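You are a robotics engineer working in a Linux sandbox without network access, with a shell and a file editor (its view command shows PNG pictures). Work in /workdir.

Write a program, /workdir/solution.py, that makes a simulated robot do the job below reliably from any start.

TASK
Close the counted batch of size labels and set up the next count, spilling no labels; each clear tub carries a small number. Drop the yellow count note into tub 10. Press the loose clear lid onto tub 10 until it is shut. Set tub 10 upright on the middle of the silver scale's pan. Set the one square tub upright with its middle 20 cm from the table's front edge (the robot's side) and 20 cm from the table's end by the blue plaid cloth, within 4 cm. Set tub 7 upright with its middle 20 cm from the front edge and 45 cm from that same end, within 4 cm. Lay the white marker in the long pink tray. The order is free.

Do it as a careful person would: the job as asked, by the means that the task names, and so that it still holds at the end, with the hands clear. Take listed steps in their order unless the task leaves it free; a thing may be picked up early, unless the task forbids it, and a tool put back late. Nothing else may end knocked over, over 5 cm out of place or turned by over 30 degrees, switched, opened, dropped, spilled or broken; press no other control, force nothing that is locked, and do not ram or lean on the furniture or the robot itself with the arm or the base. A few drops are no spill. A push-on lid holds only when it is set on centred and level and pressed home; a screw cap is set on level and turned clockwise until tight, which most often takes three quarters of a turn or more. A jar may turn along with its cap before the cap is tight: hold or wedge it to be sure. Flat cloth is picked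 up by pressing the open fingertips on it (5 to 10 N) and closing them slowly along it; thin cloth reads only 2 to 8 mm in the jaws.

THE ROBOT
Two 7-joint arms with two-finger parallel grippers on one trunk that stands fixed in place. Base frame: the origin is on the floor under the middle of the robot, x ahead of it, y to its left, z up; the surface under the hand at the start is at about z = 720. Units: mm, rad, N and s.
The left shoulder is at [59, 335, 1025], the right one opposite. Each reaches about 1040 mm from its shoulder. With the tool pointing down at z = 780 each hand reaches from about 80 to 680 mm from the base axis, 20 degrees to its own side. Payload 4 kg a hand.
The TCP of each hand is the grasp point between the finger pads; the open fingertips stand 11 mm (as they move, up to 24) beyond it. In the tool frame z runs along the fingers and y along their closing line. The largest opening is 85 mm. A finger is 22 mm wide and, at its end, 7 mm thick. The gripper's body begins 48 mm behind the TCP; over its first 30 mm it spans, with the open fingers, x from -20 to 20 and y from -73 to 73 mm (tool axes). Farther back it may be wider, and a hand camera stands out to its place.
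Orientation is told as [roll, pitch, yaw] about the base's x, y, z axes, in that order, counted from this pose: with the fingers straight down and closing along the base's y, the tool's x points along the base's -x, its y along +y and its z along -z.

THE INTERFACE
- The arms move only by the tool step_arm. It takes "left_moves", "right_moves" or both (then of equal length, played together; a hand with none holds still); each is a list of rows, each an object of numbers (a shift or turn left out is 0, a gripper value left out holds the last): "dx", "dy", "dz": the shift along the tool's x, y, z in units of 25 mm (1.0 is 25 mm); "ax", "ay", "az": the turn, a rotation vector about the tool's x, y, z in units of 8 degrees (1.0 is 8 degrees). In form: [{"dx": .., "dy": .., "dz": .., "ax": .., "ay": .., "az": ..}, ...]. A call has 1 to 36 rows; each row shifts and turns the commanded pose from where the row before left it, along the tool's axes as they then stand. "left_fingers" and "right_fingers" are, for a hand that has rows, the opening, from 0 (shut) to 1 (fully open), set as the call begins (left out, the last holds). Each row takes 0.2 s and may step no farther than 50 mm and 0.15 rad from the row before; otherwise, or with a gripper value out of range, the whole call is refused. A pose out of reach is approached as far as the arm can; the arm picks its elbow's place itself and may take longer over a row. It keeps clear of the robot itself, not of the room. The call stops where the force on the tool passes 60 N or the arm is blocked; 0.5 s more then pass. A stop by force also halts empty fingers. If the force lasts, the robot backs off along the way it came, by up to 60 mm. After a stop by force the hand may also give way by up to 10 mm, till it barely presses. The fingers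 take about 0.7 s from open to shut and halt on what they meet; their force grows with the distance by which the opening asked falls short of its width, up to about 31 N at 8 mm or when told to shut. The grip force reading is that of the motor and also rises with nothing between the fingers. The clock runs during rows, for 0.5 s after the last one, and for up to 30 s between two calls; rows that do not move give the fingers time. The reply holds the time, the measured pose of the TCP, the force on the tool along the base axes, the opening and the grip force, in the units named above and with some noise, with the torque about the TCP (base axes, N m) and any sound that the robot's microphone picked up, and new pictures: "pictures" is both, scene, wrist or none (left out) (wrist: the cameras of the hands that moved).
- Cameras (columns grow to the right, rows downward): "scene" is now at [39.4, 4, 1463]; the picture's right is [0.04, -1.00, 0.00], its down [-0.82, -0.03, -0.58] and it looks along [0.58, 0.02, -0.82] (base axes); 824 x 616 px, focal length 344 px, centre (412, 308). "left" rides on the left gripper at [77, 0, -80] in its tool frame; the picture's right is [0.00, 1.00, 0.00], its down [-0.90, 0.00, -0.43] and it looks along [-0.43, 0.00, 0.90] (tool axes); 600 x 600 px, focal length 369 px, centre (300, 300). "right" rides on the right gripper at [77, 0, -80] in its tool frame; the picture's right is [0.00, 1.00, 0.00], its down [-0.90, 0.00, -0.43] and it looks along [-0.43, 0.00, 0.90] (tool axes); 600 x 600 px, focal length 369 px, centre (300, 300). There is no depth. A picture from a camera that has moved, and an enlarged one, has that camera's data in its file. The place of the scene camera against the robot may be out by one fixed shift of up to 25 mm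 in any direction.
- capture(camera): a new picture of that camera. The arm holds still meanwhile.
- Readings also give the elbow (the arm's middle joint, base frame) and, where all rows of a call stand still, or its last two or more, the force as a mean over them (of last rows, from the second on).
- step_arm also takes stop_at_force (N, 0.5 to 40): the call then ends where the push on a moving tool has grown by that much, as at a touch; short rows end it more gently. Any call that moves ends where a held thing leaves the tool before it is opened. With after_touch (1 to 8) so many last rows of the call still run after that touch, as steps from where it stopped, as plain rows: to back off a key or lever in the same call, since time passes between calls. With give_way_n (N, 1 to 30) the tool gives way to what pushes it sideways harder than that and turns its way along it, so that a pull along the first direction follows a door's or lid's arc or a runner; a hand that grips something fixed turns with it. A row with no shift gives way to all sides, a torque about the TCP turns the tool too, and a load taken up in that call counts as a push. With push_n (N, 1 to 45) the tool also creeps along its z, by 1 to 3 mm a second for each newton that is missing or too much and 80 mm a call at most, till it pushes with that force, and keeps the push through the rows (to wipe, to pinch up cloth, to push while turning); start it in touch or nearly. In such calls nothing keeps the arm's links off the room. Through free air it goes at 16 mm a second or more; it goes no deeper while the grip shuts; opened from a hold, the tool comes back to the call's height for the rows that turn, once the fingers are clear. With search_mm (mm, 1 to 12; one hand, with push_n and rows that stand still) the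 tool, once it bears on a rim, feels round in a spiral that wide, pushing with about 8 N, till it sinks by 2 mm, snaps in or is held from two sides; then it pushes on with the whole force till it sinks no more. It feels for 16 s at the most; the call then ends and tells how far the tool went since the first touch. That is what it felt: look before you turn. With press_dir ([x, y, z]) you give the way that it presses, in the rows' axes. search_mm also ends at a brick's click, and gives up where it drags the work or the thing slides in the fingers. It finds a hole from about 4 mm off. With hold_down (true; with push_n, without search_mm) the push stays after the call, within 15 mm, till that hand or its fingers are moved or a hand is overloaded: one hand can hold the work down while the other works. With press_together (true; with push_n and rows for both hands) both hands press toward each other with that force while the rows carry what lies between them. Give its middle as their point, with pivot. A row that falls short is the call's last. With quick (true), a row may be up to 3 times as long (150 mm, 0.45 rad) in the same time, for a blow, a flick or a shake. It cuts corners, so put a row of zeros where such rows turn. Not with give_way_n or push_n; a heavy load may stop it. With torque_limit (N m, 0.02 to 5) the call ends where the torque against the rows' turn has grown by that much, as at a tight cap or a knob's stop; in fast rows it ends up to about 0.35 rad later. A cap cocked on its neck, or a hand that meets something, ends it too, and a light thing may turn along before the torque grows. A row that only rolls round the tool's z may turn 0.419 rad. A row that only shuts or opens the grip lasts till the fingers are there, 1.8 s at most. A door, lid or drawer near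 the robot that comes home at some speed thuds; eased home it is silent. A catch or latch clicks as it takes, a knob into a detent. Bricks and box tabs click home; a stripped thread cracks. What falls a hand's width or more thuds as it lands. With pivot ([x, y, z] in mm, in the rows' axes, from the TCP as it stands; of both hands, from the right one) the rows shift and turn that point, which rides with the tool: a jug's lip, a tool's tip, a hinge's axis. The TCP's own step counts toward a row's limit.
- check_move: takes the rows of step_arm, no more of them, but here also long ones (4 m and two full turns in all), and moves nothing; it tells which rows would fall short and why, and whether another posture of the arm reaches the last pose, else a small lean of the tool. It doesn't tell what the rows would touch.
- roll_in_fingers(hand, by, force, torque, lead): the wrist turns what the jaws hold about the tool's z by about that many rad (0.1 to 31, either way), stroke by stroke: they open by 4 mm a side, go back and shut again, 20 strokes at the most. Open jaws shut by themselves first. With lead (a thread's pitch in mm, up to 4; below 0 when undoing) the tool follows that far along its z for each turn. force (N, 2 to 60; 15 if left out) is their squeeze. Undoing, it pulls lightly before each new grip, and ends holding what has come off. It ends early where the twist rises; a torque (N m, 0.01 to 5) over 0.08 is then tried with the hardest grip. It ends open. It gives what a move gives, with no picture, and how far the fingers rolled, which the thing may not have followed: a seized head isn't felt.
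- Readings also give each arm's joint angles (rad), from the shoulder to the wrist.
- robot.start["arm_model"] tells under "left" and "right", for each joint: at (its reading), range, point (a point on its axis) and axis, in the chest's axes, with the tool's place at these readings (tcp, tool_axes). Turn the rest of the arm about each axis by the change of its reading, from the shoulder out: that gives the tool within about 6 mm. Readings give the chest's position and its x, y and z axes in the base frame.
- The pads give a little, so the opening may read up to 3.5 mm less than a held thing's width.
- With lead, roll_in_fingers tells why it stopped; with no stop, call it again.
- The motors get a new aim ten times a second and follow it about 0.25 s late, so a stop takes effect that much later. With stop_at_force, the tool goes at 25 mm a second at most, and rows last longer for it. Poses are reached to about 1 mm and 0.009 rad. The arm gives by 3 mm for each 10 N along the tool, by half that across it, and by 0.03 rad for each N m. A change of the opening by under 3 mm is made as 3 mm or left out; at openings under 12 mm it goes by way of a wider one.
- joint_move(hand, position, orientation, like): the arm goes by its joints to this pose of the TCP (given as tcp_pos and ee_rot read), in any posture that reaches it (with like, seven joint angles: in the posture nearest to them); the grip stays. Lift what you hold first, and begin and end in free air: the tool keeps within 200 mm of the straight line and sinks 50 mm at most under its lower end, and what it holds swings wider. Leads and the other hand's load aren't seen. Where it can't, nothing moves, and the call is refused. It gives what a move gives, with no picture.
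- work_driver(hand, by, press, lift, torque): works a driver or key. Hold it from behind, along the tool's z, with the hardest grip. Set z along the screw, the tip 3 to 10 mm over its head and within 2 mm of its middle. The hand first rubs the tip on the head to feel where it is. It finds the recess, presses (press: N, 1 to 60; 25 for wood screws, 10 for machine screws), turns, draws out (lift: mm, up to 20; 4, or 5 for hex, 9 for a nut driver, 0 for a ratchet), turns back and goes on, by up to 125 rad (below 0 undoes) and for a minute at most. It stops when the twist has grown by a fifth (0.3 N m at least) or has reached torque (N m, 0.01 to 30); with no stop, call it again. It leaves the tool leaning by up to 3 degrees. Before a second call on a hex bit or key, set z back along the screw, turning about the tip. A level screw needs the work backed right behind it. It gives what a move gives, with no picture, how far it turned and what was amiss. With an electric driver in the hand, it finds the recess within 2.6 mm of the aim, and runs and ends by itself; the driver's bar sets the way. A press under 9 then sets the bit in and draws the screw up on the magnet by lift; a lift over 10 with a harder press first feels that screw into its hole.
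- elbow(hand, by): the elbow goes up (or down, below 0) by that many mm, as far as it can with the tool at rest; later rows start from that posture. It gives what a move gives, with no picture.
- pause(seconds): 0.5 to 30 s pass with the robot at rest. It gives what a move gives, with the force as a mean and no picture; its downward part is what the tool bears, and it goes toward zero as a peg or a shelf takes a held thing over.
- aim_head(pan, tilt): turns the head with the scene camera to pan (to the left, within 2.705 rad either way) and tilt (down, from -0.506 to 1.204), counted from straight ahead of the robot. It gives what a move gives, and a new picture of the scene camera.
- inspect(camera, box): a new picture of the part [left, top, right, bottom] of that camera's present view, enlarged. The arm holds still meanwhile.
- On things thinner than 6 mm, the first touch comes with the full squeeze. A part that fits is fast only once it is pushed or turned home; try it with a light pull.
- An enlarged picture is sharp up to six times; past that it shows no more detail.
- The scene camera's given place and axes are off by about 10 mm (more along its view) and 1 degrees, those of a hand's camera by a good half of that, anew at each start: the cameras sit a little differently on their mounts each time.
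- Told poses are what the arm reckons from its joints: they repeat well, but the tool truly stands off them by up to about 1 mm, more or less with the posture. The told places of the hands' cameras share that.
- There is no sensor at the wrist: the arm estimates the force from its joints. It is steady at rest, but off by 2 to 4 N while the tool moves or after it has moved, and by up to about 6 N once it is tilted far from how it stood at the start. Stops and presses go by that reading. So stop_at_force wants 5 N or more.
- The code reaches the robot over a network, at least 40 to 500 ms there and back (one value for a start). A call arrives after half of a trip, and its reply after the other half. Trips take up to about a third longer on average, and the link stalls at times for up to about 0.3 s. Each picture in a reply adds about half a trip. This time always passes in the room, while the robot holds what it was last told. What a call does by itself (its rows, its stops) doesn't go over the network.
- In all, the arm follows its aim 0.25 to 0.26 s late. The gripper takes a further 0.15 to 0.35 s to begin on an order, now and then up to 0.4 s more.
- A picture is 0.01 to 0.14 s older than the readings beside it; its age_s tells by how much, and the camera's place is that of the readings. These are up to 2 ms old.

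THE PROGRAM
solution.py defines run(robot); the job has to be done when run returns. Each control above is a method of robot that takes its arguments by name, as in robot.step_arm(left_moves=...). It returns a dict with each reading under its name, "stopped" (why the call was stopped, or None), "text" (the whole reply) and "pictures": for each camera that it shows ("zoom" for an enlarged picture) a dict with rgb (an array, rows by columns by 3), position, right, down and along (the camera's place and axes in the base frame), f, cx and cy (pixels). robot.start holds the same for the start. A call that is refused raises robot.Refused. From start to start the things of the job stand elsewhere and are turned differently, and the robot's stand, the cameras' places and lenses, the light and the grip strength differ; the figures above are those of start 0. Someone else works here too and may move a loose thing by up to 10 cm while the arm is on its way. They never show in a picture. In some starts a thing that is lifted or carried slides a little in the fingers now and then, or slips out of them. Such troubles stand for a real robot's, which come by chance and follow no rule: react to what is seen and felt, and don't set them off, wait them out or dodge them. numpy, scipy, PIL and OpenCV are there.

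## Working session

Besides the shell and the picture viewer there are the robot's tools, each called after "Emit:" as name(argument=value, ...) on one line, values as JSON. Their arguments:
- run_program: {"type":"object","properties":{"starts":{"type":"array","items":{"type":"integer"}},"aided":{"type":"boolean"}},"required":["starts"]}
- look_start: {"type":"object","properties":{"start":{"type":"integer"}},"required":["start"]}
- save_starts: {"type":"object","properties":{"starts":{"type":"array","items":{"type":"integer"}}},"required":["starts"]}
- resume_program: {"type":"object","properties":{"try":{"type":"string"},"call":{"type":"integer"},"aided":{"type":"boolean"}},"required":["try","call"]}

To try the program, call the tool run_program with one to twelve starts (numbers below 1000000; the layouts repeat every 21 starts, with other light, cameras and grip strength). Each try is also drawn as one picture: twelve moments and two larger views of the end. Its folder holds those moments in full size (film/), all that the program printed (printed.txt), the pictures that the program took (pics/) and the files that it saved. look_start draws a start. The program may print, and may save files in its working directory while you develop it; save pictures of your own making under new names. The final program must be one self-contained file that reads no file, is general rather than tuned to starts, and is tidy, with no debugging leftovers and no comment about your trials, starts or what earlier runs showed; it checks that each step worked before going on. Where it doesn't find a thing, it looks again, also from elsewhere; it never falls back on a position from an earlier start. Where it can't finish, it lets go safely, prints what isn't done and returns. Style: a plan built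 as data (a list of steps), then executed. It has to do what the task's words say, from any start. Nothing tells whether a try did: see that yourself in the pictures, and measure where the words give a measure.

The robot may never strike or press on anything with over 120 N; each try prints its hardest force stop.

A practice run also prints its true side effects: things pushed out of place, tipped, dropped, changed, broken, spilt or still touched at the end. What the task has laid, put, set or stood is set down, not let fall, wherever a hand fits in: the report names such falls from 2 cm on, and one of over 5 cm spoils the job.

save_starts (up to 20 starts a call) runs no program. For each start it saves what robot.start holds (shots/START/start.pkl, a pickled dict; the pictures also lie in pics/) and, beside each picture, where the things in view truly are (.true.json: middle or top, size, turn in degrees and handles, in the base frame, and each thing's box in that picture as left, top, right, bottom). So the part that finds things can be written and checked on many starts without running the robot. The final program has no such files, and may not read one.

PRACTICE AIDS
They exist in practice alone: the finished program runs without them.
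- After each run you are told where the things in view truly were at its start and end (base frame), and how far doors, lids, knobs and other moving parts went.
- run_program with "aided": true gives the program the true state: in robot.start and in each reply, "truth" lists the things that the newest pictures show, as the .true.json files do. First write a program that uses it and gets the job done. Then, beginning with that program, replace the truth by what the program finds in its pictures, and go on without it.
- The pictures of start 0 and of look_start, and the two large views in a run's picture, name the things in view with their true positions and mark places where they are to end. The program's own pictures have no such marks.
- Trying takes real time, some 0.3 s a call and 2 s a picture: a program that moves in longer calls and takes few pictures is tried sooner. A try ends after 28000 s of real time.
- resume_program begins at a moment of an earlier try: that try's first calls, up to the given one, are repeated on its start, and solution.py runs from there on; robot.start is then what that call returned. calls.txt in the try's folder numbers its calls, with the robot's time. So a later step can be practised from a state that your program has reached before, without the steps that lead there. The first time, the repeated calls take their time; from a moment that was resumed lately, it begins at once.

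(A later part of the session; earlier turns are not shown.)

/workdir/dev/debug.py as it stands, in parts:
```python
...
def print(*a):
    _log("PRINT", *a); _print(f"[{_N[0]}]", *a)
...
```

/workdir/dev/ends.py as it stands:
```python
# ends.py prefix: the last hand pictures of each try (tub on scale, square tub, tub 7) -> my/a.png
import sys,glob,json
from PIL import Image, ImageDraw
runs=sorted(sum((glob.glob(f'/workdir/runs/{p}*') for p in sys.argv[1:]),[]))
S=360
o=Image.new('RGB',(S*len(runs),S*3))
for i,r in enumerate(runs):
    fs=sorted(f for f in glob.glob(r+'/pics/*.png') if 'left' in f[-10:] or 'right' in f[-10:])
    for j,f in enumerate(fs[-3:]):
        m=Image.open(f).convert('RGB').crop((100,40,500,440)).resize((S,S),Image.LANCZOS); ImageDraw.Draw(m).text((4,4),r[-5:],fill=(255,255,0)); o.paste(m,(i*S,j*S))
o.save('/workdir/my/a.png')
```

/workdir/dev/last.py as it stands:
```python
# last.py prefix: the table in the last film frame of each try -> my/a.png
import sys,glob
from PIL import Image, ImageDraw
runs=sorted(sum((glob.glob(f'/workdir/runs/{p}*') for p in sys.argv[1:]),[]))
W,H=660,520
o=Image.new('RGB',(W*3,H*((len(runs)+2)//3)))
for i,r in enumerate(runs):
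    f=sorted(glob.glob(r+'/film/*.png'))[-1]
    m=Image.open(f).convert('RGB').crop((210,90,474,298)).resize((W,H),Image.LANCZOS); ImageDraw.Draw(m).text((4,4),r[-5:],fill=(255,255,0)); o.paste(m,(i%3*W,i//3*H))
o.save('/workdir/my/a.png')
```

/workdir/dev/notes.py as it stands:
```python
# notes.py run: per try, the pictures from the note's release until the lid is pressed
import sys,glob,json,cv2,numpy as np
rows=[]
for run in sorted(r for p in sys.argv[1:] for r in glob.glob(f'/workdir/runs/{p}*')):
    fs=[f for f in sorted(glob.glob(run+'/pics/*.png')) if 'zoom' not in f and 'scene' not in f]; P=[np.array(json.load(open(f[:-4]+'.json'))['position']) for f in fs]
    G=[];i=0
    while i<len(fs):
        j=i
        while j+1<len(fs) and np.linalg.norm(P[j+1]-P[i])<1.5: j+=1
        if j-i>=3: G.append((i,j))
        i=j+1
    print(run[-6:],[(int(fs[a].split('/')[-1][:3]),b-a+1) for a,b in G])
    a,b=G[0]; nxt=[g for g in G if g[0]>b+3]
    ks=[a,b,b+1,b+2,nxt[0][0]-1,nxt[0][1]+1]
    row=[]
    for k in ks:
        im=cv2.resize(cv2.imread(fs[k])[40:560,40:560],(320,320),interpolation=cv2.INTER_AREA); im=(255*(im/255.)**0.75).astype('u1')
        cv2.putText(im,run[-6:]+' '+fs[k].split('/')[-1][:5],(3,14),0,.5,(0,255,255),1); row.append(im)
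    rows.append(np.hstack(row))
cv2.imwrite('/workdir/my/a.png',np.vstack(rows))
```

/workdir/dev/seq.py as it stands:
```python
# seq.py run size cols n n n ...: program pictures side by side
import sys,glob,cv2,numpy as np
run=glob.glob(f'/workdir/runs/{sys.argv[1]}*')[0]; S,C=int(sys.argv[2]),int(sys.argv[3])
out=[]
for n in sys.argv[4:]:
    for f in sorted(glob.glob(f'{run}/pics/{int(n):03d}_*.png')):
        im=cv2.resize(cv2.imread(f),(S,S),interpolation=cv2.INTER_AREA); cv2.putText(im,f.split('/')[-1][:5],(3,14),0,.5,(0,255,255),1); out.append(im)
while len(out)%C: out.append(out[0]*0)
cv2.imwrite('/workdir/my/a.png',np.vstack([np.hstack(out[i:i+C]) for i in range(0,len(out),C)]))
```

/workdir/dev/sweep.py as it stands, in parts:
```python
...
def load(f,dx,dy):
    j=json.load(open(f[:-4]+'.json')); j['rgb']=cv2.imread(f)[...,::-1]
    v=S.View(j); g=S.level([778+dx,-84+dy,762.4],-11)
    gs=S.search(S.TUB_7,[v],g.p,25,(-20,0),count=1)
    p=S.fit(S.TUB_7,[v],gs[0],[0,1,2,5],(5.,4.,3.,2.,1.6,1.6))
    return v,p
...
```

Emit:
run_program(starts=[147004,147008,147010,147013,147014,200001])

```text
start 147004: the program ran to its end; ended at 679 s after 319 calls; force stops 0; side effects: none; picture: runs/117_start147004/film.png
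truly, at the start (base frame, mm): count note middle [540.0, 210.0, 721.0], its own corners [[511.0, 223.0, 722.0], [526.0, 182.0, 722.0], [569.0, 197.0, 720.0], [554.0, 238.0, 720.0]], 100% lying open; number 10 tub middle [564.0, 5.0, 749.0], turned 92.0 degrees; kitchen scale pan top [488.0, -350.0, 738.0], turned -90.0 degrees; marker pen middle [734.0, -42.0, 727.0], turned -37.0 degrees; pen tray top [626.0, -285.0, 724.0], turned -90.0 degrees; number 7 tub middle [828.0, -134.0, 742.0], turned -101.0 degrees; square number 8 tub middle [749.0, 157.0, 756.0], turned -90.0 degrees; tub lid middle [500.0, -170.0, 723.0], turned -90.0 degrees; kitchen scale middle [470.0, -350.0, 729.0], turned -90.0 degrees; long pink tray middle [626.0, -285.0, 725.0], turned -90.0 degrees; count slip middle [627.0, -103.0, 724.0], its own corners [[615.0, -95.0, 725.0], [620.0, -116.0, 725.0], [638.0, -111.0, 725.0], [633.0, -90.0, 725.0]], 100% lying open; kitchen scale tare button middle [384.0, -405.0, 739.0], slid to -0.0 (shut 0.0, open 2.0); xxxl size label middle [692.0, 132.0, 728.0], its own corners [[698.0, 144.0, 730.0], [686.0, 144.0, 725.0], [685.0, 120.0, 726.0], [698.0, 120.0, 733.0]], 100% lying open; tape tag middle [683.0, -90.0, 721.0], turned -72.0 degrees; xxxl size label middle [700.0, 164.0, 729.0], its own corners [[709.0, 174.0, 730.0], [695.0, 177.0, 729.0], [691.0, 153.0, 728.0], [704.0, 151.0, 730.0]], 100% lying open; xxxl size label middle [698.0, 124.0, 729.0], its own corners [[694.0, 137.0, 727.0], [707.0, 135.0, 731.0], [703.0, 111.0, 731.0], [690.0, 113.0, 728.0]], 100% lying open
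truly, at the end (base frame, mm): count note middle [459.0, -343.0, 743.0], its own corners [[475.0, -370.0, 744.0], [487.0, -328.0, 744.0], [442.0, -316.0, 743.0], [431.0, -358.0, 743.0]], 100% lying open; number 10 tub middle [489.0, -351.0, 767.0], turned 90.0 degrees; kitchen scale pan top [488.0, -350.0, 738.0], turned -90.0 degrees; marker pen middle [627.0, -286.0, 731.0], turned 0.0 degrees; pen tray top [626.0, -285.0, 724.0], turned -90.0 degrees; number 7 tub middle [531.0, 1.0, 742.0], turned -101.0 degrees; square number 8 tub middle [532.0, 250.0, 756.0], turned -90.0 degrees; tub lid middle [489.0, -351.0, 795.0], turned -90.0 degrees; kitchen scale tare button middle [384.0, -405.0, 739.0], slid to -0.0 (shut 0.0, open 2.0); kitchen scale middle [470.0, -350.0, 729.0], turned -90.0 degrees; xxxl size label middle [500.0, 299.0, 728.0], its own corners [[490.0, 308.0, 726.0], [487.0, 294.0, 727.0], [511.0, 290.0, 729.0], [513.0, 303.0, 728.0]], 100% lying open; xxxl size label middle [518.0, 303.0, 729.0], its own corners [[506.0, 310.0, 729.0], [506.0, 296.0, 730.0], [530.0, 297.0, 728.0], [530.0, 311.0, 727.0]], 100% lying open; xxxl size label middle [484.0, 285.0, 727.0], its own corners [[489.0, 298.0, 725.0], [475.0, 296.0, 725.0], [479.0, 272.0, 727.0], [493.0, 275.0, 728.0]], 100% lying open; xxxl size label middle [514.0, 289.0, 730.0], its own corners [[528.0, 289.0, 730.0], [521.0, 277.0, 729.0], [500.0, 290.0, 731.0], [508.0, 301.0, 732.0]], 100% lying open; xxxl size label middle [505.0, 291.0, 726.0], its own corners [[493.0, 298.0, 726.0], [493.0, 284.0, 726.0], [517.0, 284.0, 726.0], [517.0, 298.0, 726.0]], 100% lying open; xxxl size label middle [492.0, 279.0, 730.0], its own corners [[495.0, 265.0, 731.0], [505.0, 275.0, 732.0], [488.0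, 292.0, 728.0], [478.0, 282.0, 728.0]], 100% lying open
truly, parts that move: kitchen scale tare button slides from 0 (shut) to 2 (open) mm: -0 at the start, -0 to -0 on the way, -0 at the end
All steps are done.

start 147008: the program ran to its end; ended at 661 s after 362 calls; force stops 0; side effects: none; picture: runs/117_start147008/film.png
truly, at the start (base frame, mm): count note middle [590.0, 310.0, 721.0], its own corners [[561.0, 323.0, 722.0], [576.0, 281.0, 722.0], [619.0, 297.0, 720.0], [604.0, 338.0, 720.0]], 100% lying open; number 10 tub middle [487.0, 70.0, 749.0], turned 99.0 degrees; kitchen scale pan top [538.0, -250.0, 738.0], turned -90.0 degrees; marker pen middle [784.0, 58.0, 727.0], turned -37.0 degrees; pen tray top [675.0, -185.0, 724.0], turned -90.0 degrees; number 7 tub middle [878.0, -34.0, 742.0], turned -101.0 degrees; square number 8 tub middle [800.0, 256.0, 756.0], turned -90.0 degrees; tub lid middle [550.0, -70.0, 723.0], turned -90.0 degrees; kitchen scale middle [520.0, -250.0, 729.0], turned -90.0 degrees; kitchen scale tare button middle [434.0, -305.0, 739.0], slid to -0.0 (shut 0.0, open 2.0); long pink tray middle [675.0, -185.0, 725.0], turned -90.0 degrees; count slip middle [676.0, -3.0, 724.0], its own corners [[665.0, 5.0, 725.0], [670.0, -16.0, 725.0], [688.0, -12.0, 725.0], [683.0, 10.0, 725.0]], 100% lying open; xxxl size label middle [742.0, 232.0, 728.0], its own corners [[749.0, 244.0, 730.0], [736.0, 243.0, 725.0], [735.0, 220.0, 726.0], [748.0, 220.0, 733.0]], 100% lying open; xxxl size label middle [748.0, 293.0, 727.0], its own corners [[753.0, 306.0, 725.0], [739.0, 304.0, 725.0], [742.0, 280.0, 727.0], [756.0, 282.0, 728.0]], 100% lying open; xxxl size label middle [750.0, 264.0, 729.0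], its own corners [[759.0, 274.0, 730.0], [745.0, 277.0, 729.0], [741.0, 253.0, 728.0], [754.0, 251.0, 730.0]], 100% lying open; xxxl size label middle [755.0, 286.0, 730.0], its own corners [[759.0, 272.0, 731.0], [768.0, 282.0, 733.0], [752.0, 299.0, 728.0], [742.0, 289.0, 728.0]], 100% lying open
truly, at the end (base frame, mm): count note middle [495.0, -269.0, 746.0], its own corners [[517.0, -291.0, 750.0], [519.0, -247.0, 745.0], [473.0, -246.0, 743.0], [472.0, -290.0, 751.0]], 100% lying open; number 10 tub middle [538.0, -251.0, 767.0], turned 91.0 degrees; kitchen scale pan top [538.0, -250.0, 738.0], turned -90.0 degrees; marker pen middle [675.0, -189.0, 731.0], turned 0.0 degrees; pen tray top [675.0, -185.0, 724.0], turned -90.0 degrees; number 7 tub middle [578.0, 101.0, 742.0], turned -101.0 degrees; work table top [765.0, -300.0, 720.0], turned -90.0 degrees; square number 8 tub middle [583.0, 349.0, 756.0], turned -89.0 degrees; xxxl size label middle [530.0, 385.0, 727.0], its own corners [[535.0, 398.0, 725.0], [522.0, 395.0, 725.0], [525.0, 372.0, 727.0], [539.0, 374.0, 728.0]], 100% lying open; xxxl size label middle [547.0, 398.0, 728.0], its own corners [[536.0, 407.0, 726.0], [534.0, 393.0, 728.0], [557.0, 389.0, 729.0], [560.0, 402.0, 728.0]], 100% lying open; xxxl size label middle [537.0, 379.0, 730.0], its own corners [[541.0, 365.0, 731.0], [550.0, 375.0, 732.0], [534.0, 392.0, 728.0], [524.0, 382.0, 728.0]], 100% lying open; xxxl size label middle [551.0, 394.0, 727.0], its own corners [[563.0, 387.0, 728.0], [551.0, 380.0, 727.0], [538.0, 400.0, 726.0], [550.0, 407.0, 726.0]], 100% lying open; xxxl size label middle [533.0, 374.0, 726.0], its own corners [[545.0, 366.0, 726.0], [532.0, 360.0, 728.0], [522.0, 382.0, 725.0], [535.0, 388.0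, 726.0]], 100% lying open; xxxl size label middle [564.0, 403.0, 729.0], its own corners [[552.0, 409.0, 729.0], [553.0, 395.0, 730.0], [577.0, 396.0, 728.0], [576.0, 410.0, 727.0]], 100% lying open; kitchen scale tare button middle [434.0, -305.0, 739.0], slid to -0.0 (shut 0.0, open 2.0); xxxl size label middle [551.0, 390.0, 726.0], its own corners [[539.0, 397.0, 726.0], [539.0, 383.0, 726.0], [563.0, 383.0, 726.0], [563.0, 397.0, 726.0]], 100% lying open
truly, parts that move: kitchen scale tare button slides from 0 (shut) to 2 (open) mm: -0 at the start, -0 to -0 on the way, -0 at the end
set tub 7 in its place: tub 7 is no longer where it was
All steps are done.

start 147010: the program ran to its end; ended at 565 s after 318 calls; force stops 0; side effects: none; picture: runs/117_start147010/film.png
truly, at the start (base frame, mm): count note middle [490.0, 260.0, 721.0], its own corners [[461.0, 273.0, 722.0], [476.0, 232.0, 722.0], [519.0, 247.0, 720.0], [504.0, 288.0, 720.0]], 100% lying open; number 10 tub middle [390.0, 32.0, 749.0], turned -80.0 degrees; kitchen scale pan top [438.0, -300.0, 738.0], turned -90.0 degrees; marker pen middle [684.0, 8.0, 727.0], turned -37.0 degrees; pen tray top [575.0, -235.0, 724.0], turned -90.0 degrees; number 7 tub middle [778.0, -84.0, 742.0], turned -101.0 degrees; square number 8 tub middle [700.0, 206.0, 756.0], turned -90.0 degrees; xxxl size label middle [642.0, 182.0, 728.0], its own corners [[648.0, 194.0, 730.0], [636.0, 193.0, 725.0], [635.0, 170.0, 726.0], [648.0, 170.0, 733.0]], 100% lying open; xxxl size label middle [650.0, 214.0, 729.0], its own corners [[659.0, 224.0, 730.0], [645.0, 227.0, 729.0], [641.0, 203.0, 728.0], [654.0, 201.0, 730.0]], 100% lying open; xxxl size label middle [657.0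, 208.0, 731.0], its own corners [[649.0, 197.0, 732.0], [643.0, 209.0, 732.0], [665.0, 219.0, 730.0], [671.0, 206.0, 730.0]], 100% lying open; xxxl size label middle [647.0, 243.0, 727.0], its own corners [[653.0, 256.0, 725.0], [639.0, 254.0, 725.0], [642.0, 230.0, 727.0], [656.0, 232.0, 728.0]], 100% lying open; xxxl size label middle [648.0, 174.0, 729.0], its own corners [[644.0, 187.0, 727.0], [657.0, 185.0, 731.0], [653.0, 161.0, 731.0], [640.0, 163.0, 728.0]], 100% lying open; xxxl size label middle [655.0, 236.0, 730.0], its own corners [[659.0, 222.0, 731.0], [668.0, 232.0, 733.0], [652.0, 249.0, 728.0], [642.0, 239.0, 728.0]], 100% lying open; xxl size label middle [651.0, 198.0, 727.0], its own corners [[653.0, 184.0, 726.0], [640.0, 190.0, 725.0], [649.0, 212.0, 728.0], [662.0, 206.0, 728.0]], 100% lying open; xxxl size label middle [650.0, 232.0, 726.0], its own corners [[662.0, 224.0, 726.0], [649.0, 219.0, 728.0], [639.0, 240.0, 725.0], [652.0, 246.0, 726.0]], 100% lying open; xxxl size label middle [661.0, 207.0, 732.0], its own corners [[648.0, 205.0, 733.0], [657.0, 194.0, 734.0], [675.0, 210.0, 730.0], [665.0, 221.0, 731.0]], 100% lying open
truly, at the end (base frame, mm): count note middle [487.0, -287.0, 757.0], its own corners [[468.0, -307.0, 742.0], [506.0, -312.0, 765.0], [506.0, -267.0, 774.0], [469.0, -262.0, 751.0]], 92% lying open; number 10 tub middle [438.0, -302.0, 767.0], turned -90.0 degrees; kitchen scale pan top [438.0, -300.0, 738.0], turned -90.0 degrees; marker pen middle [574.0, -234.0, 731.0], turned 0.0 degrees; pen tray top [575.0, -235.0, 724.0], turned -90.0 degrees; number 7 tub middle [480.0, 49.0, 742.0], turned -100.0 degrees; square number 8 tub middle [482.0, 298.0, 756.0], turned -90.0 degrees; tub lid middle [438.0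, -302.0, 795.0], turned -90.0 degrees; kitchen scale tare button middle [334.0, -355.0, 739.0], slid to -0.0 (shut 0.0, open 2.0); xxxl size label middle [459.0, 339.0, 748.0], its own corners [[473.0, 338.0, 747.0], [465.0, 326.0, 747.0], [446.0, 340.0, 748.0], [453.0, 351.0, 749.0]], 100% lying open; xxxl size label middle [468.0, 327.0, 748.0], its own corners [[455.0, 329.0, 748.0], [463.0, 340.0, 749.0], [482.0, 326.0, 748.0], [474.0, 315.0, 747.0]], 100% lying open; xxxl size label middle [445.0, 348.0, 728.0], its own corners [[435.0, 357.0, 727.0], [432.0, 343.0, 728.0], [456.0, 339.0, 729.0], [458.0, 352.0, 728.0]], 100% lying open; xxxl size label middle [449.0, 344.0, 727.0], its own corners [[462.0, 337.0, 728.0], [450.0, 330.0, 727.0], [437.0, 350.0, 726.0], [449.0, 357.0, 726.0]], 100% lying open; xxxl size label middle [481.0, 349.0, 730.0], its own corners [[493.0, 357.0, 729.0], [480.0, 362.0, 726.0], [469.0, 342.0, 730.0], [482.0, 336.0, 734.0]], 100% lying open; xxxl size label middle [492.0, 353.0, 729.0], its own corners [[501.0, 363.0, 727.0], [505.0, 350.0, 732.0], [482.0, 343.0, 731.0], [478.0, 356.0, 726.0]], 100% lying open; xxxl size label middle [429.0, 335.0, 727.0], its own corners [[434.0, 348.0, 725.0], [420.0, 345.0, 725.0], [424.0, 322.0, 727.0], [438.0, 324.0, 728.0]], 100% lying open
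truly, parts that move: kitchen scale tare button slides from 0 (shut) to 2 (open) mm: -0 at the start, -0 to -0 on the way, -0 at the end
All steps are done.

start 147013: the program ran to its end; ended at 822 s after 418 calls; force stops 0; side effects: none; picture: runs/117_start147013/film.png
truly, at the start (base frame, mm): count note middle [540.0, 210.0, 721.0], its own corners [[511.0, 223.0, 722.0], [526.0, 182.0, 722.0], [569.0, 197.0, 720.0], [554.0, 238.0, 720.0]], 100% lying open; number 10 tub middle [505.0, -27.0, 749.0], turned 98.0 degrees; kitchen scale pan top [488.0, -350.0, 738.0], turned -90.0 degrees; marker pen middle [734.0, -42.0, 727.0], turned -37.0 degrees; pen tray top [625.0, -285.0, 724.0], turned -90.0 degrees; number 7 tub middle [828.0, -134.0, 742.0], turned -101.0 degrees; square number 8 tub middle [750.0, 156.0, 756.0], turned -90.0 degrees; tub lid middle [500.0, -170.0, 723.0], turned -90.0 degrees; kitchen scale middle [470.0, -350.0, 729.0], turned -90.0 degrees; long pink tray middle [625.0, -285.0, 725.0], turned -90.0 degrees; count slip middle [626.0, -103.0, 724.0], its own corners [[615.0, -95.0, 725.0], [620.0, -116.0, 725.0], [638.0, -112.0, 725.0], [633.0, -90.0, 725.0]], 100% lying open; kitchen scale tare button middle [384.0, -405.0, 739.0], slid to -0.0 (shut 0.0, open 2.0); tape tag middle [683.0, -90.0, 721.0], turned -72.0 degrees; eraser middle [754.0, -88.0, 723.0], turned -57.0 degrees; filled mailing bag middle [720.0, -463.0, 765.0]; stray blank label middle [752.0, -58.0, 721.0], its own corners [[740.0, -65.0, 721.0], [752.0, -72.0, 721.0], [764.0, -51.0, 721.0], [751.0, -44.0, 721.0]], 100% lying open
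truly, at the end (base frame, mm): count note middle [482.0, -363.0, 743.0], its own corners [[504.0, -339.0, 744.0], [460.0, -340.0, 744.0], [461.0, -386.0, 743.0], [505.0, -385.0, 743.0]], 100% lying open; number 10 tub middle [488.0, -348.0, 767.0], turned 89.0 degrees; kitchen scale pan top [488.0, -350.0, 738.0], turned -90.0 degrees; marker pen middle [624.0, -286.0, 731.0], turned 0.0 degrees; pen tray top [625.0, -285.0, 724.0], turned -90.0 degrees; number 7 tub middle [530.0, 2.0, 742.0], turned -100.0 degrees; square number 8 tub middle [533.0, 249.0, 756.0], turned -90.0 degrees; tub lid middle [488.0, -348.0, 795.0], turned -90.0 degrees; kitchen scale tare button middle [384.0, -405.0, 739.0], slid to -0.0 (shut 0.0, open 2.0); kitchen scale middle [470.0, -350.0, 729.0], turned -90.0 degrees; xxxl size label middle [497.0, 298.0, 728.0], its own corners [[487.0, 307.0, 726.0], [484.0, 294.0, 727.0], [508.0, 289.0, 729.0], [510.0, 303.0, 728.0]], 100% lying open; xxxl size label middle [515.0, 303.0, 729.0], its own corners [[502.0, 310.0, 730.0], [503.0, 296.0, 730.0], [527.0, 297.0, 728.0], [526.0, 311.0, 727.0]], 100% lying open; xxxl size label middle [481.0, 285.0, 727.0], its own corners [[486.0, 298.0, 725.0], [472.0, 296.0, 725.0], [476.0, 272.0, 727.0], [490.0, 275.0, 728.0]], 100% lying open; xxxl size label middle [510.0, 289.0, 730.0], its own corners [[524.0, 288.0, 729.0], [516.0, 277.0, 729.0], [496.0, 290.0, 731.0], [504.0, 302.0, 732.0]], 100% lying open; xxxl size label middle [487.0, 279.0, 730.0], its own corners [[491.0, 266.0, 731.0], [501.0, 276.0, 732.0], [484.0, 293.0, 728.0], [474.0, 282.0, 728.0]], 100% lying open; xxxl size label middle [502.0, 290.0, 726.0], its own corners [[490.0, 297.0, 726.0], [490.0, 283.0, 726.0], [514.0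, 283.0, 726.0], [514.0, 297.0, 726.0]], 100% lying open
truly, parts that move: kitchen scale tare button slides from 0 (shut) to 2 (open) mm: -0 at the start, -0 to -0 on the way, -0 at the end
press the lid onto tub 10: what the right hand held has left its fingers
All steps are done.

start 147014: the program ran to its end; ended at 593 s after 307 calls; force stops 0; side effects: none; picture: runs/117_start147014/film.png
truly, at the start (base frame, mm): count note middle [540.0, 260.0, 721.0], its own corners [[511.0, 273.0, 722.0], [526.0, 232.0, 722.0], [569.0, 247.0, 720.0], [554.0, 288.0, 720.0]], 100% lying open; number 10 tub middle [472.0, 47.0, 749.0], turned -92.0 degrees; kitchen scale pan top [488.0, -300.0, 738.0], turned -90.0 degrees; marker pen middle [734.0, 8.0, 727.0], turned -37.0 degrees; pen tray top [626.0, -235.0, 724.0], turned -90.0 degrees; number 7 tub middle [828.0, -84.0, 742.0], turned -101.0 degrees; square number 8 tub middle [749.0, 207.0, 756.0], turned -90.0 degrees; kitchen scale middle [470.0, -300.0, 729.0], turned -90.0 degrees; tub lid middle [500.0, -120.0, 723.0], turned -90.0 degrees; kitchen scale tare button middle [384.0, -355.0, 739.0], slid to -0.0 (shut 0.0, open 2.0); long pink tray middle [626.0, -235.0, 725.0], turned -90.0 degrees; xxxl size label middle [692.0, 182.0, 728.0], its own corners [[698.0, 194.0, 730.0], [686.0, 194.0, 725.0], [685.0, 170.0, 726.0], [698.0, 170.0, 733.0]], 100% lying open; xxxl size label middle [700.0, 214.0, 729.0], its own corners [[709.0, 224.0, 730.0], [695.0, 227.0, 729.0], [691.0, 203.0, 728.0], [704.0, 201.0, 730.0]], 100% lying open; xxxl size label middle [697.0, 243.0, 727.0], its own corners [[703.0, 256.0, 725.0], [689.0, 254.0, 725.0], [692.0, 230.0, 727.0],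 [706.0, 232.0, 728.0]], 100% lying open; xxxl size label middle [698.0, 174.0, 729.0], its own corners [[694.0, 187.0, 727.0], [707.0, 185.0, 731.0], [703.0, 161.0, 731.0], [690.0, 163.0, 728.0]], 100% lying open; xxxl size label middle [707.0, 208.0, 731.0], its own corners [[699.0, 197.0, 732.0], [693.0, 210.0, 732.0], [715.0, 219.0, 730.0], [721.0, 206.0, 730.0]], 100% lying open
truly, at the end (base frame, mm): number 10 tub middle [488.0, -300.0, 767.0], turned -90.0 degrees; kitchen scale pan top [488.0, -300.0, 738.0], turned -90.0 degrees; marker pen middle [622.0, -237.0, 731.0], turned 0.0 degrees; pen tray top [621.0, -235.0, 724.0], turned -91.0 degrees; number 7 tub middle [529.0, 51.0, 742.0], turned -100.0 degrees; square number 8 tub middle [533.0, 298.0, 756.0], turned -90.0 degrees; tub lid middle [488.0, -300.0, 796.0], turned -90.0 degrees; kitchen scale tare button middle [384.0, -355.0, 739.0], slid to -0.0 (shut 0.0, open 2.0); xxxl size label middle [497.0, 348.0, 728.0], its own corners [[487.0, 357.0, 727.0], [484.0, 343.0, 728.0], [507.0, 338.0, 729.0], [510.0, 352.0, 728.0]], 100% lying open; xxxl size label middle [515.0, 352.0, 729.0], its own corners [[502.0, 359.0, 729.0], [503.0, 345.0, 730.0], [527.0, 346.0, 728.0], [526.0, 360.0, 727.0]], 100% lying open; xxxl size label middle [501.0, 343.0, 727.0], its own corners [[513.0, 337.0, 728.0], [502.0, 330.0, 727.0], [489.0, 350.0, 726.0], [501.0, 357.0, 726.0]], 100% lying open; xxxl size label middle [481.0, 335.0, 727.0], its own corners [[486.0, 347.0, 725.0], [472.0, 345.0, 725.0], [476.0, 322.0, 727.0], [490.0, 324.0, 728.0]], 100% lying open; xxxl size label middle [487.0, 329.0, 730.0], its own corners [[491.0, 315.0, 731.0], [501.0, 325.0, 732.0], [484.0, 342.0, 728.0], [474.0,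 332.0, 728.0]], 100% lying open; xxxl size label middle [510.0, 338.0, 730.0], its own corners [[524.0, 337.0, 730.0], [516.0, 326.0, 729.0], [496.0, 340.0, 731.0], [504.0, 351.0, 732.0]], 100% lying open; xxxl size label middle [502.0, 340.0, 726.0], its own corners [[490.0, 347.0, 726.0], [489.0, 333.0, 726.0], [513.0, 333.0, 726.0], [514.0, 347.0, 726.0]], 100% lying open; xxxl size label middle [498.0, 299.0, 751.0], its own corners [[484.0, 296.0, 752.0], [494.0, 286.0, 752.0], [511.0, 302.0, 749.0], [502.0, 312.0, 749.0]], 100% lying open
truly, parts that move: kitchen scale tare button slides from 0 (shut) to 2 (open) mm: -0 at the start, -0 to -0 on the way, -0 at the end
All steps are done.

start 200001: the program ran to its end; ended at 707 s after 335 calls; force stops 0; side effects: none; picture: runs/117_start200001/film.png
truly, at the start (base frame, mm): count note middle [540.0, 310.0, 721.0], its own corners [[511.0, 323.0, 722.0], [526.0, 282.0, 722.0], [569.0, 297.0, 720.0], [554.0, 338.0, 720.0]], 100% lying open; number 10 tub middle [487.0, 102.0, 749.0], turned -87.0 degrees; kitchen scale pan top [488.0, -250.0, 738.0], turned -90.0 degrees; marker pen middle [734.0, 58.0, 727.0], turned -37.0 degrees; pen tray top [625.0, -185.0, 724.0], turned -90.0 degrees; number 7 tub middle [828.0, -34.0, 742.0], turned -101.0 degrees; square number 8 tub middle [750.0, 256.0, 756.0], turned -90.0 degrees; tub lid middle [500.0, -70.0, 723.0], turned -90.0 degrees; kitchen scale middle [470.0, -250.0, 729.0], turned -90.0 degrees; kitchen scale tare button middle [384.0, -305.0, 739.0], slid to -0.0 (shut 0.0, open 2.0); long pink tray middle [625.0, -185.0, 725.0], turned -90.0 degrees; xxxl size label middle [698.0, 293.0, 727.0], its own corners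 [[703.0, 306.0, 725.0], [689.0, 304.0, 725.0], [692.0, 280.0, 727.0], [706.0, 282.0, 728.0]], 100% lying open; xxxl size label middle [700.0, 264.0, 729.0], its own corners [[709.0, 274.0, 730.0], [695.0, 277.0, 729.0], [691.0, 253.0, 728.0], [704.0, 251.0, 730.0]], 100% lying open; xxxl size label middle [705.0, 286.0, 730.0], its own corners [[709.0, 272.0, 731.0], [718.0, 282.0, 733.0], [702.0, 299.0, 728.0], [692.0, 289.0, 728.0]], 100% lying open; xxxl size label middle [692.0, 232.0, 728.0], its own corners [[699.0, 244.0, 730.0], [686.0, 243.0, 725.0], [685.0, 220.0, 726.0], [698.0, 220.0, 733.0]], 100% lying open; xxxl size label middle [707.0, 258.0, 731.0], its own corners [[699.0, 247.0, 732.0], [693.0, 259.0, 732.0], [715.0, 269.0, 730.0], [721.0, 256.0, 730.0]], 100% lying open
truly, at the end (base frame, mm): count note middle [533.0, -269.0, 762.0], its own corners [[540.0, -294.0, 781.0], [510.0, -288.0, 750.0], [526.0, -245.0, 742.0], [557.0, -251.0, 773.0]], 80% lying open; number 10 tub middle [488.0, -247.0, 767.0], turned -92.0 degrees; kitchen scale pan top [488.0, -250.0, 738.0], turned -90.0 degrees; marker pen middle [628.0, -190.0, 731.0], turned 0.0 degrees; pen tray top [625.0, -185.0, 724.0], turned -90.0 degrees; number 7 tub middle [530.0, 100.0, 742.0], turned -101.0 degrees; square number 8 tub middle [533.0, 347.0, 756.0], turned -91.0 degrees; xxxl size label middle [498.0, 397.0, 728.0], its own corners [[487.0, 406.0, 727.0], [484.0, 393.0, 728.0], [508.0, 388.0, 729.0], [511.0, 402.0, 728.0]], 100% lying open; xxxl size label middle [481.0, 385.0, 727.0], its own corners [[486.0, 397.0, 725.0], [472.0, 395.0, 725.0], [476.0, 372.0, 727.0], [490.0, 374.0, 728.0]], 100% lying open; xxxl size label middle [515.0, 402.0, 729.0], its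 own corners [[502.0, 408.0, 729.0], [504.0, 394.0, 730.0], [527.0, 397.0, 728.0], [526.0, 410.0, 727.0]], 100% lying open; xxxl size label middle [488.0, 378.0, 730.0], its own corners [[491.0, 365.0, 731.0], [501.0, 375.0, 732.0], [485.0, 392.0, 728.0], [475.0, 382.0, 728.0]], 100% lying open; xxxl size label middle [511.0, 388.0, 730.0], its own corners [[525.0, 387.0, 730.0], [517.0, 375.0, 729.0], [497.0, 389.0, 731.0], [505.0, 400.0, 732.0]], 100% lying open; xxxl size label middle [502.0, 389.0, 726.0], its own corners [[490.0, 397.0, 726.0], [490.0, 383.0, 726.0], [514.0, 382.0, 726.0], [514.0, 396.0, 726.0]], 100% lying open; xxxl size label middle [484.0, 374.0, 726.0], its own corners [[495.0, 366.0, 726.0], [483.0, 360.0, 728.0], [473.0, 382.0, 725.0], [486.0, 388.0, 726.0]], 100% lying open; xxxl size label middle [497.0, 375.0, 729.0], its own corners [[506.0, 365.0, 729.0], [510.0, 378.0, 730.0], [488.0, 385.0, 728.0], [483.0, 372.0, 729.0]], 100% lying open; xxxl size label middle [500.0, 373.0, 728.0], its own corners [[487.0, 368.0, 729.0], [499.0, 359.0, 729.0], [513.0, 379.0, 729.0], [502.0, 387.0, 729.0]], 100% lying open
truly, parts that move: kitchen scale tare button slides from 0 (shut) to 2 (open) mm: -0 at the start, -0 to -0 on the way, -0 at the end
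All steps are done.
```

```bash
cd /workdir; python3 dev/ends.py 117; cp my/a.png my/ends117.png; python3 dev/last.py 117; cp my/a.png my/last117.png; python3 dev/loose.py 117; cp my/a.png my/loose117.png; python3 dev/notes.py 117; cp my/a.png my/notes117.png
```

```text
6 runs 5 blobs
147004 [(136, 5), (185, 5), (216, 5), (255, 5), (266, 5), (277, 5)]
147008 [(133, 6), (185, 5), (215, 5), (253, 5), (264, 5)]
147010 [(134, 5), (189, 5), (221, 5), (260, 5), (271, 6)]
147013 [(136, 5), (211, 5), (243, 5), (282, 5), (292, 5), (303, 5), (314, 5), (325, 5), (336, 5), (371, 5), (382, 5)]
147014 [(135, 6), (193, 5), (225, 5), (264, 5)]
200001 [(136, 5), (190, 8), (208, 5), (237, 5), (280, 5), (291, 5)]
```

View /workdir/my/ends117.png

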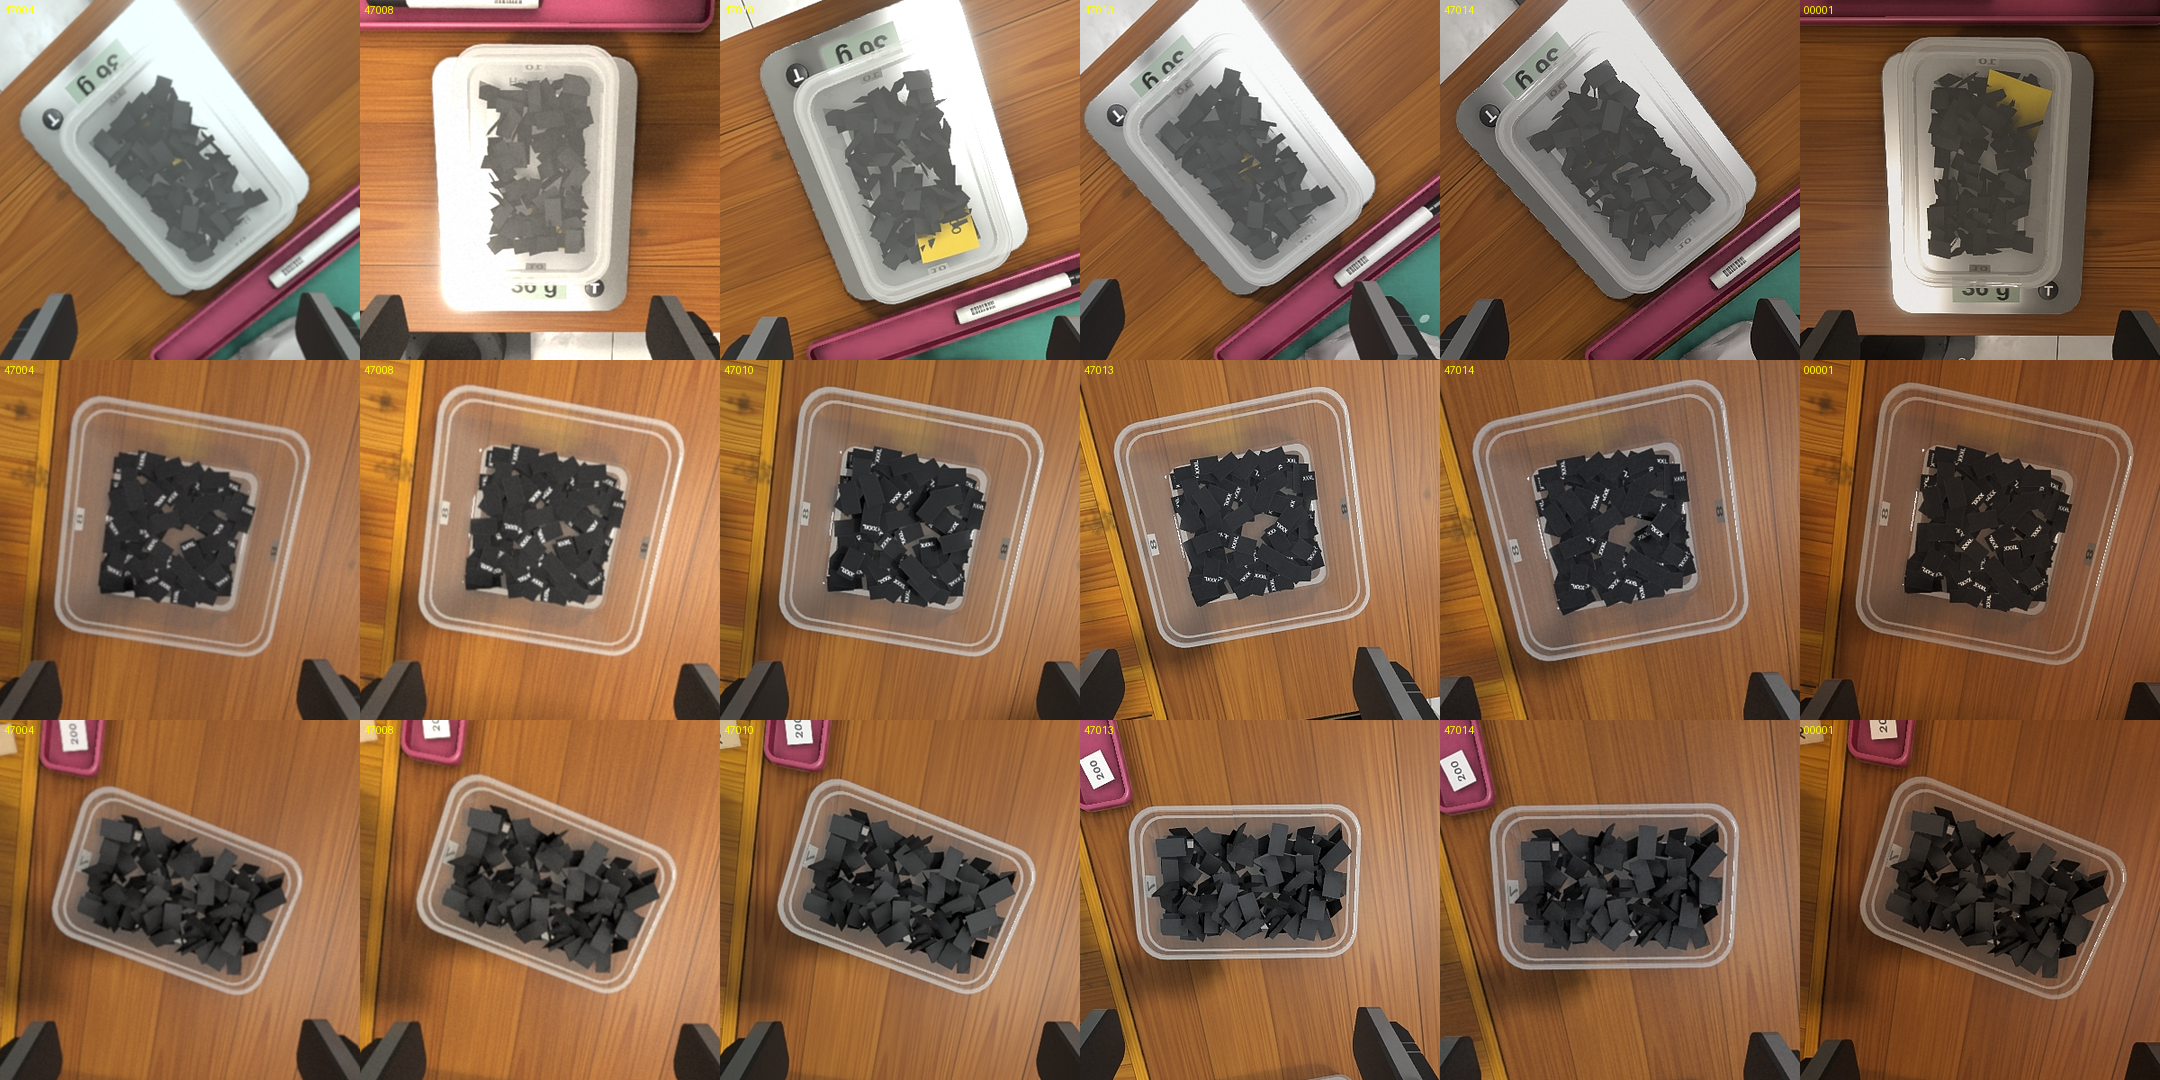

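View /workdir/my/last117.png

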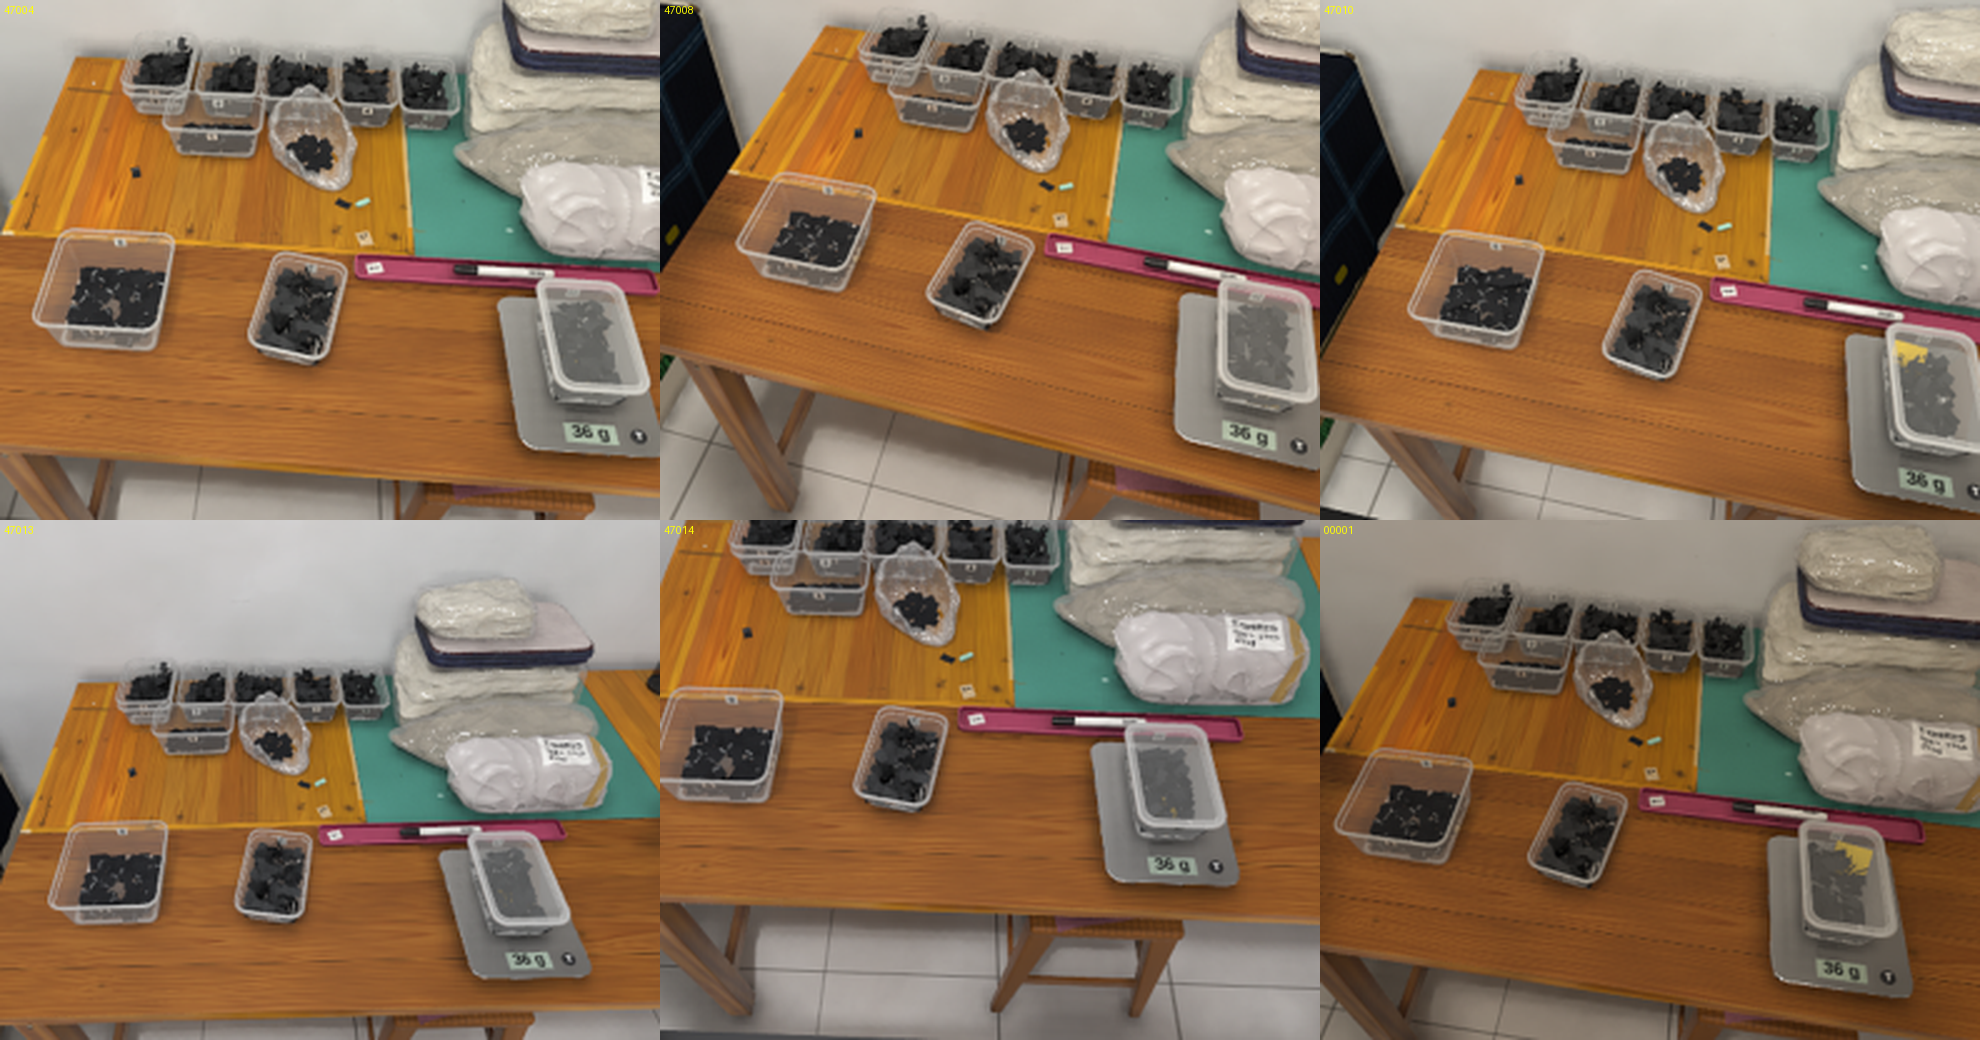

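View /workdir/my/loose117.png

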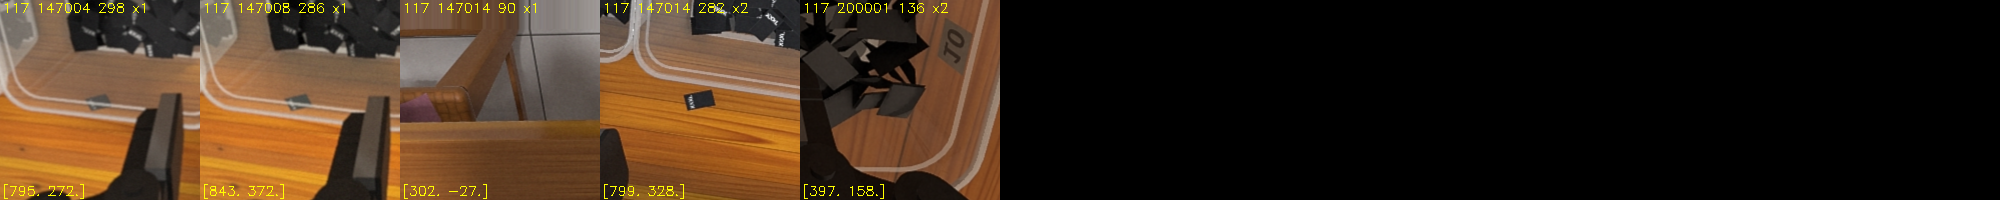

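```bash
cd /workdir && ls runs/117_start147013/pics | grep png | sed -n '45,120p' | cut -c1-3 | tr '\n' ' '; python3 - <<'EOF'
import glob,json
for f in sorted(glob.glob('/workdir/runs/117_start147013/pics/*_right.json')):
    n=int(f.split('/')[-1][:3])
    if n in (282,292,303,314,325,336,371,382): print(n,json.load(open(f))['position'])
EOF
python3 dev/seq.py 117_start147013 320 6 282 292 303 314 325 336 348 349 350 351 352 353 354 355 356 371 382 394 395 396 397 398
```

```text
218 220 226 229 243 245 247 249 252 258 261 265 282 284 286 288 290 292 295 297 299 301 303 305 308 310 312 314 316 318 321 323 325 327 329 331 333 336 338 340 342 344 349 351 355 371 373 376 378 380 382 384 386 388 390 395 397 400 403 419 423 425 426 430 447 449 452 456 458 461 464 282 [568.0, -400.1, 897.9]
292 [572.3, -407.9, 898.2]
303 [573.1, -416.6, 897.2]
314 [573.8, -424.4, 898.6]
325 [573.8, -429.1, 897.7]
336 [575.3, -438.6, 898.0]
371 [413.0, -299.3, 897.7]
382 [414.2, -297.1, 897.8]
```

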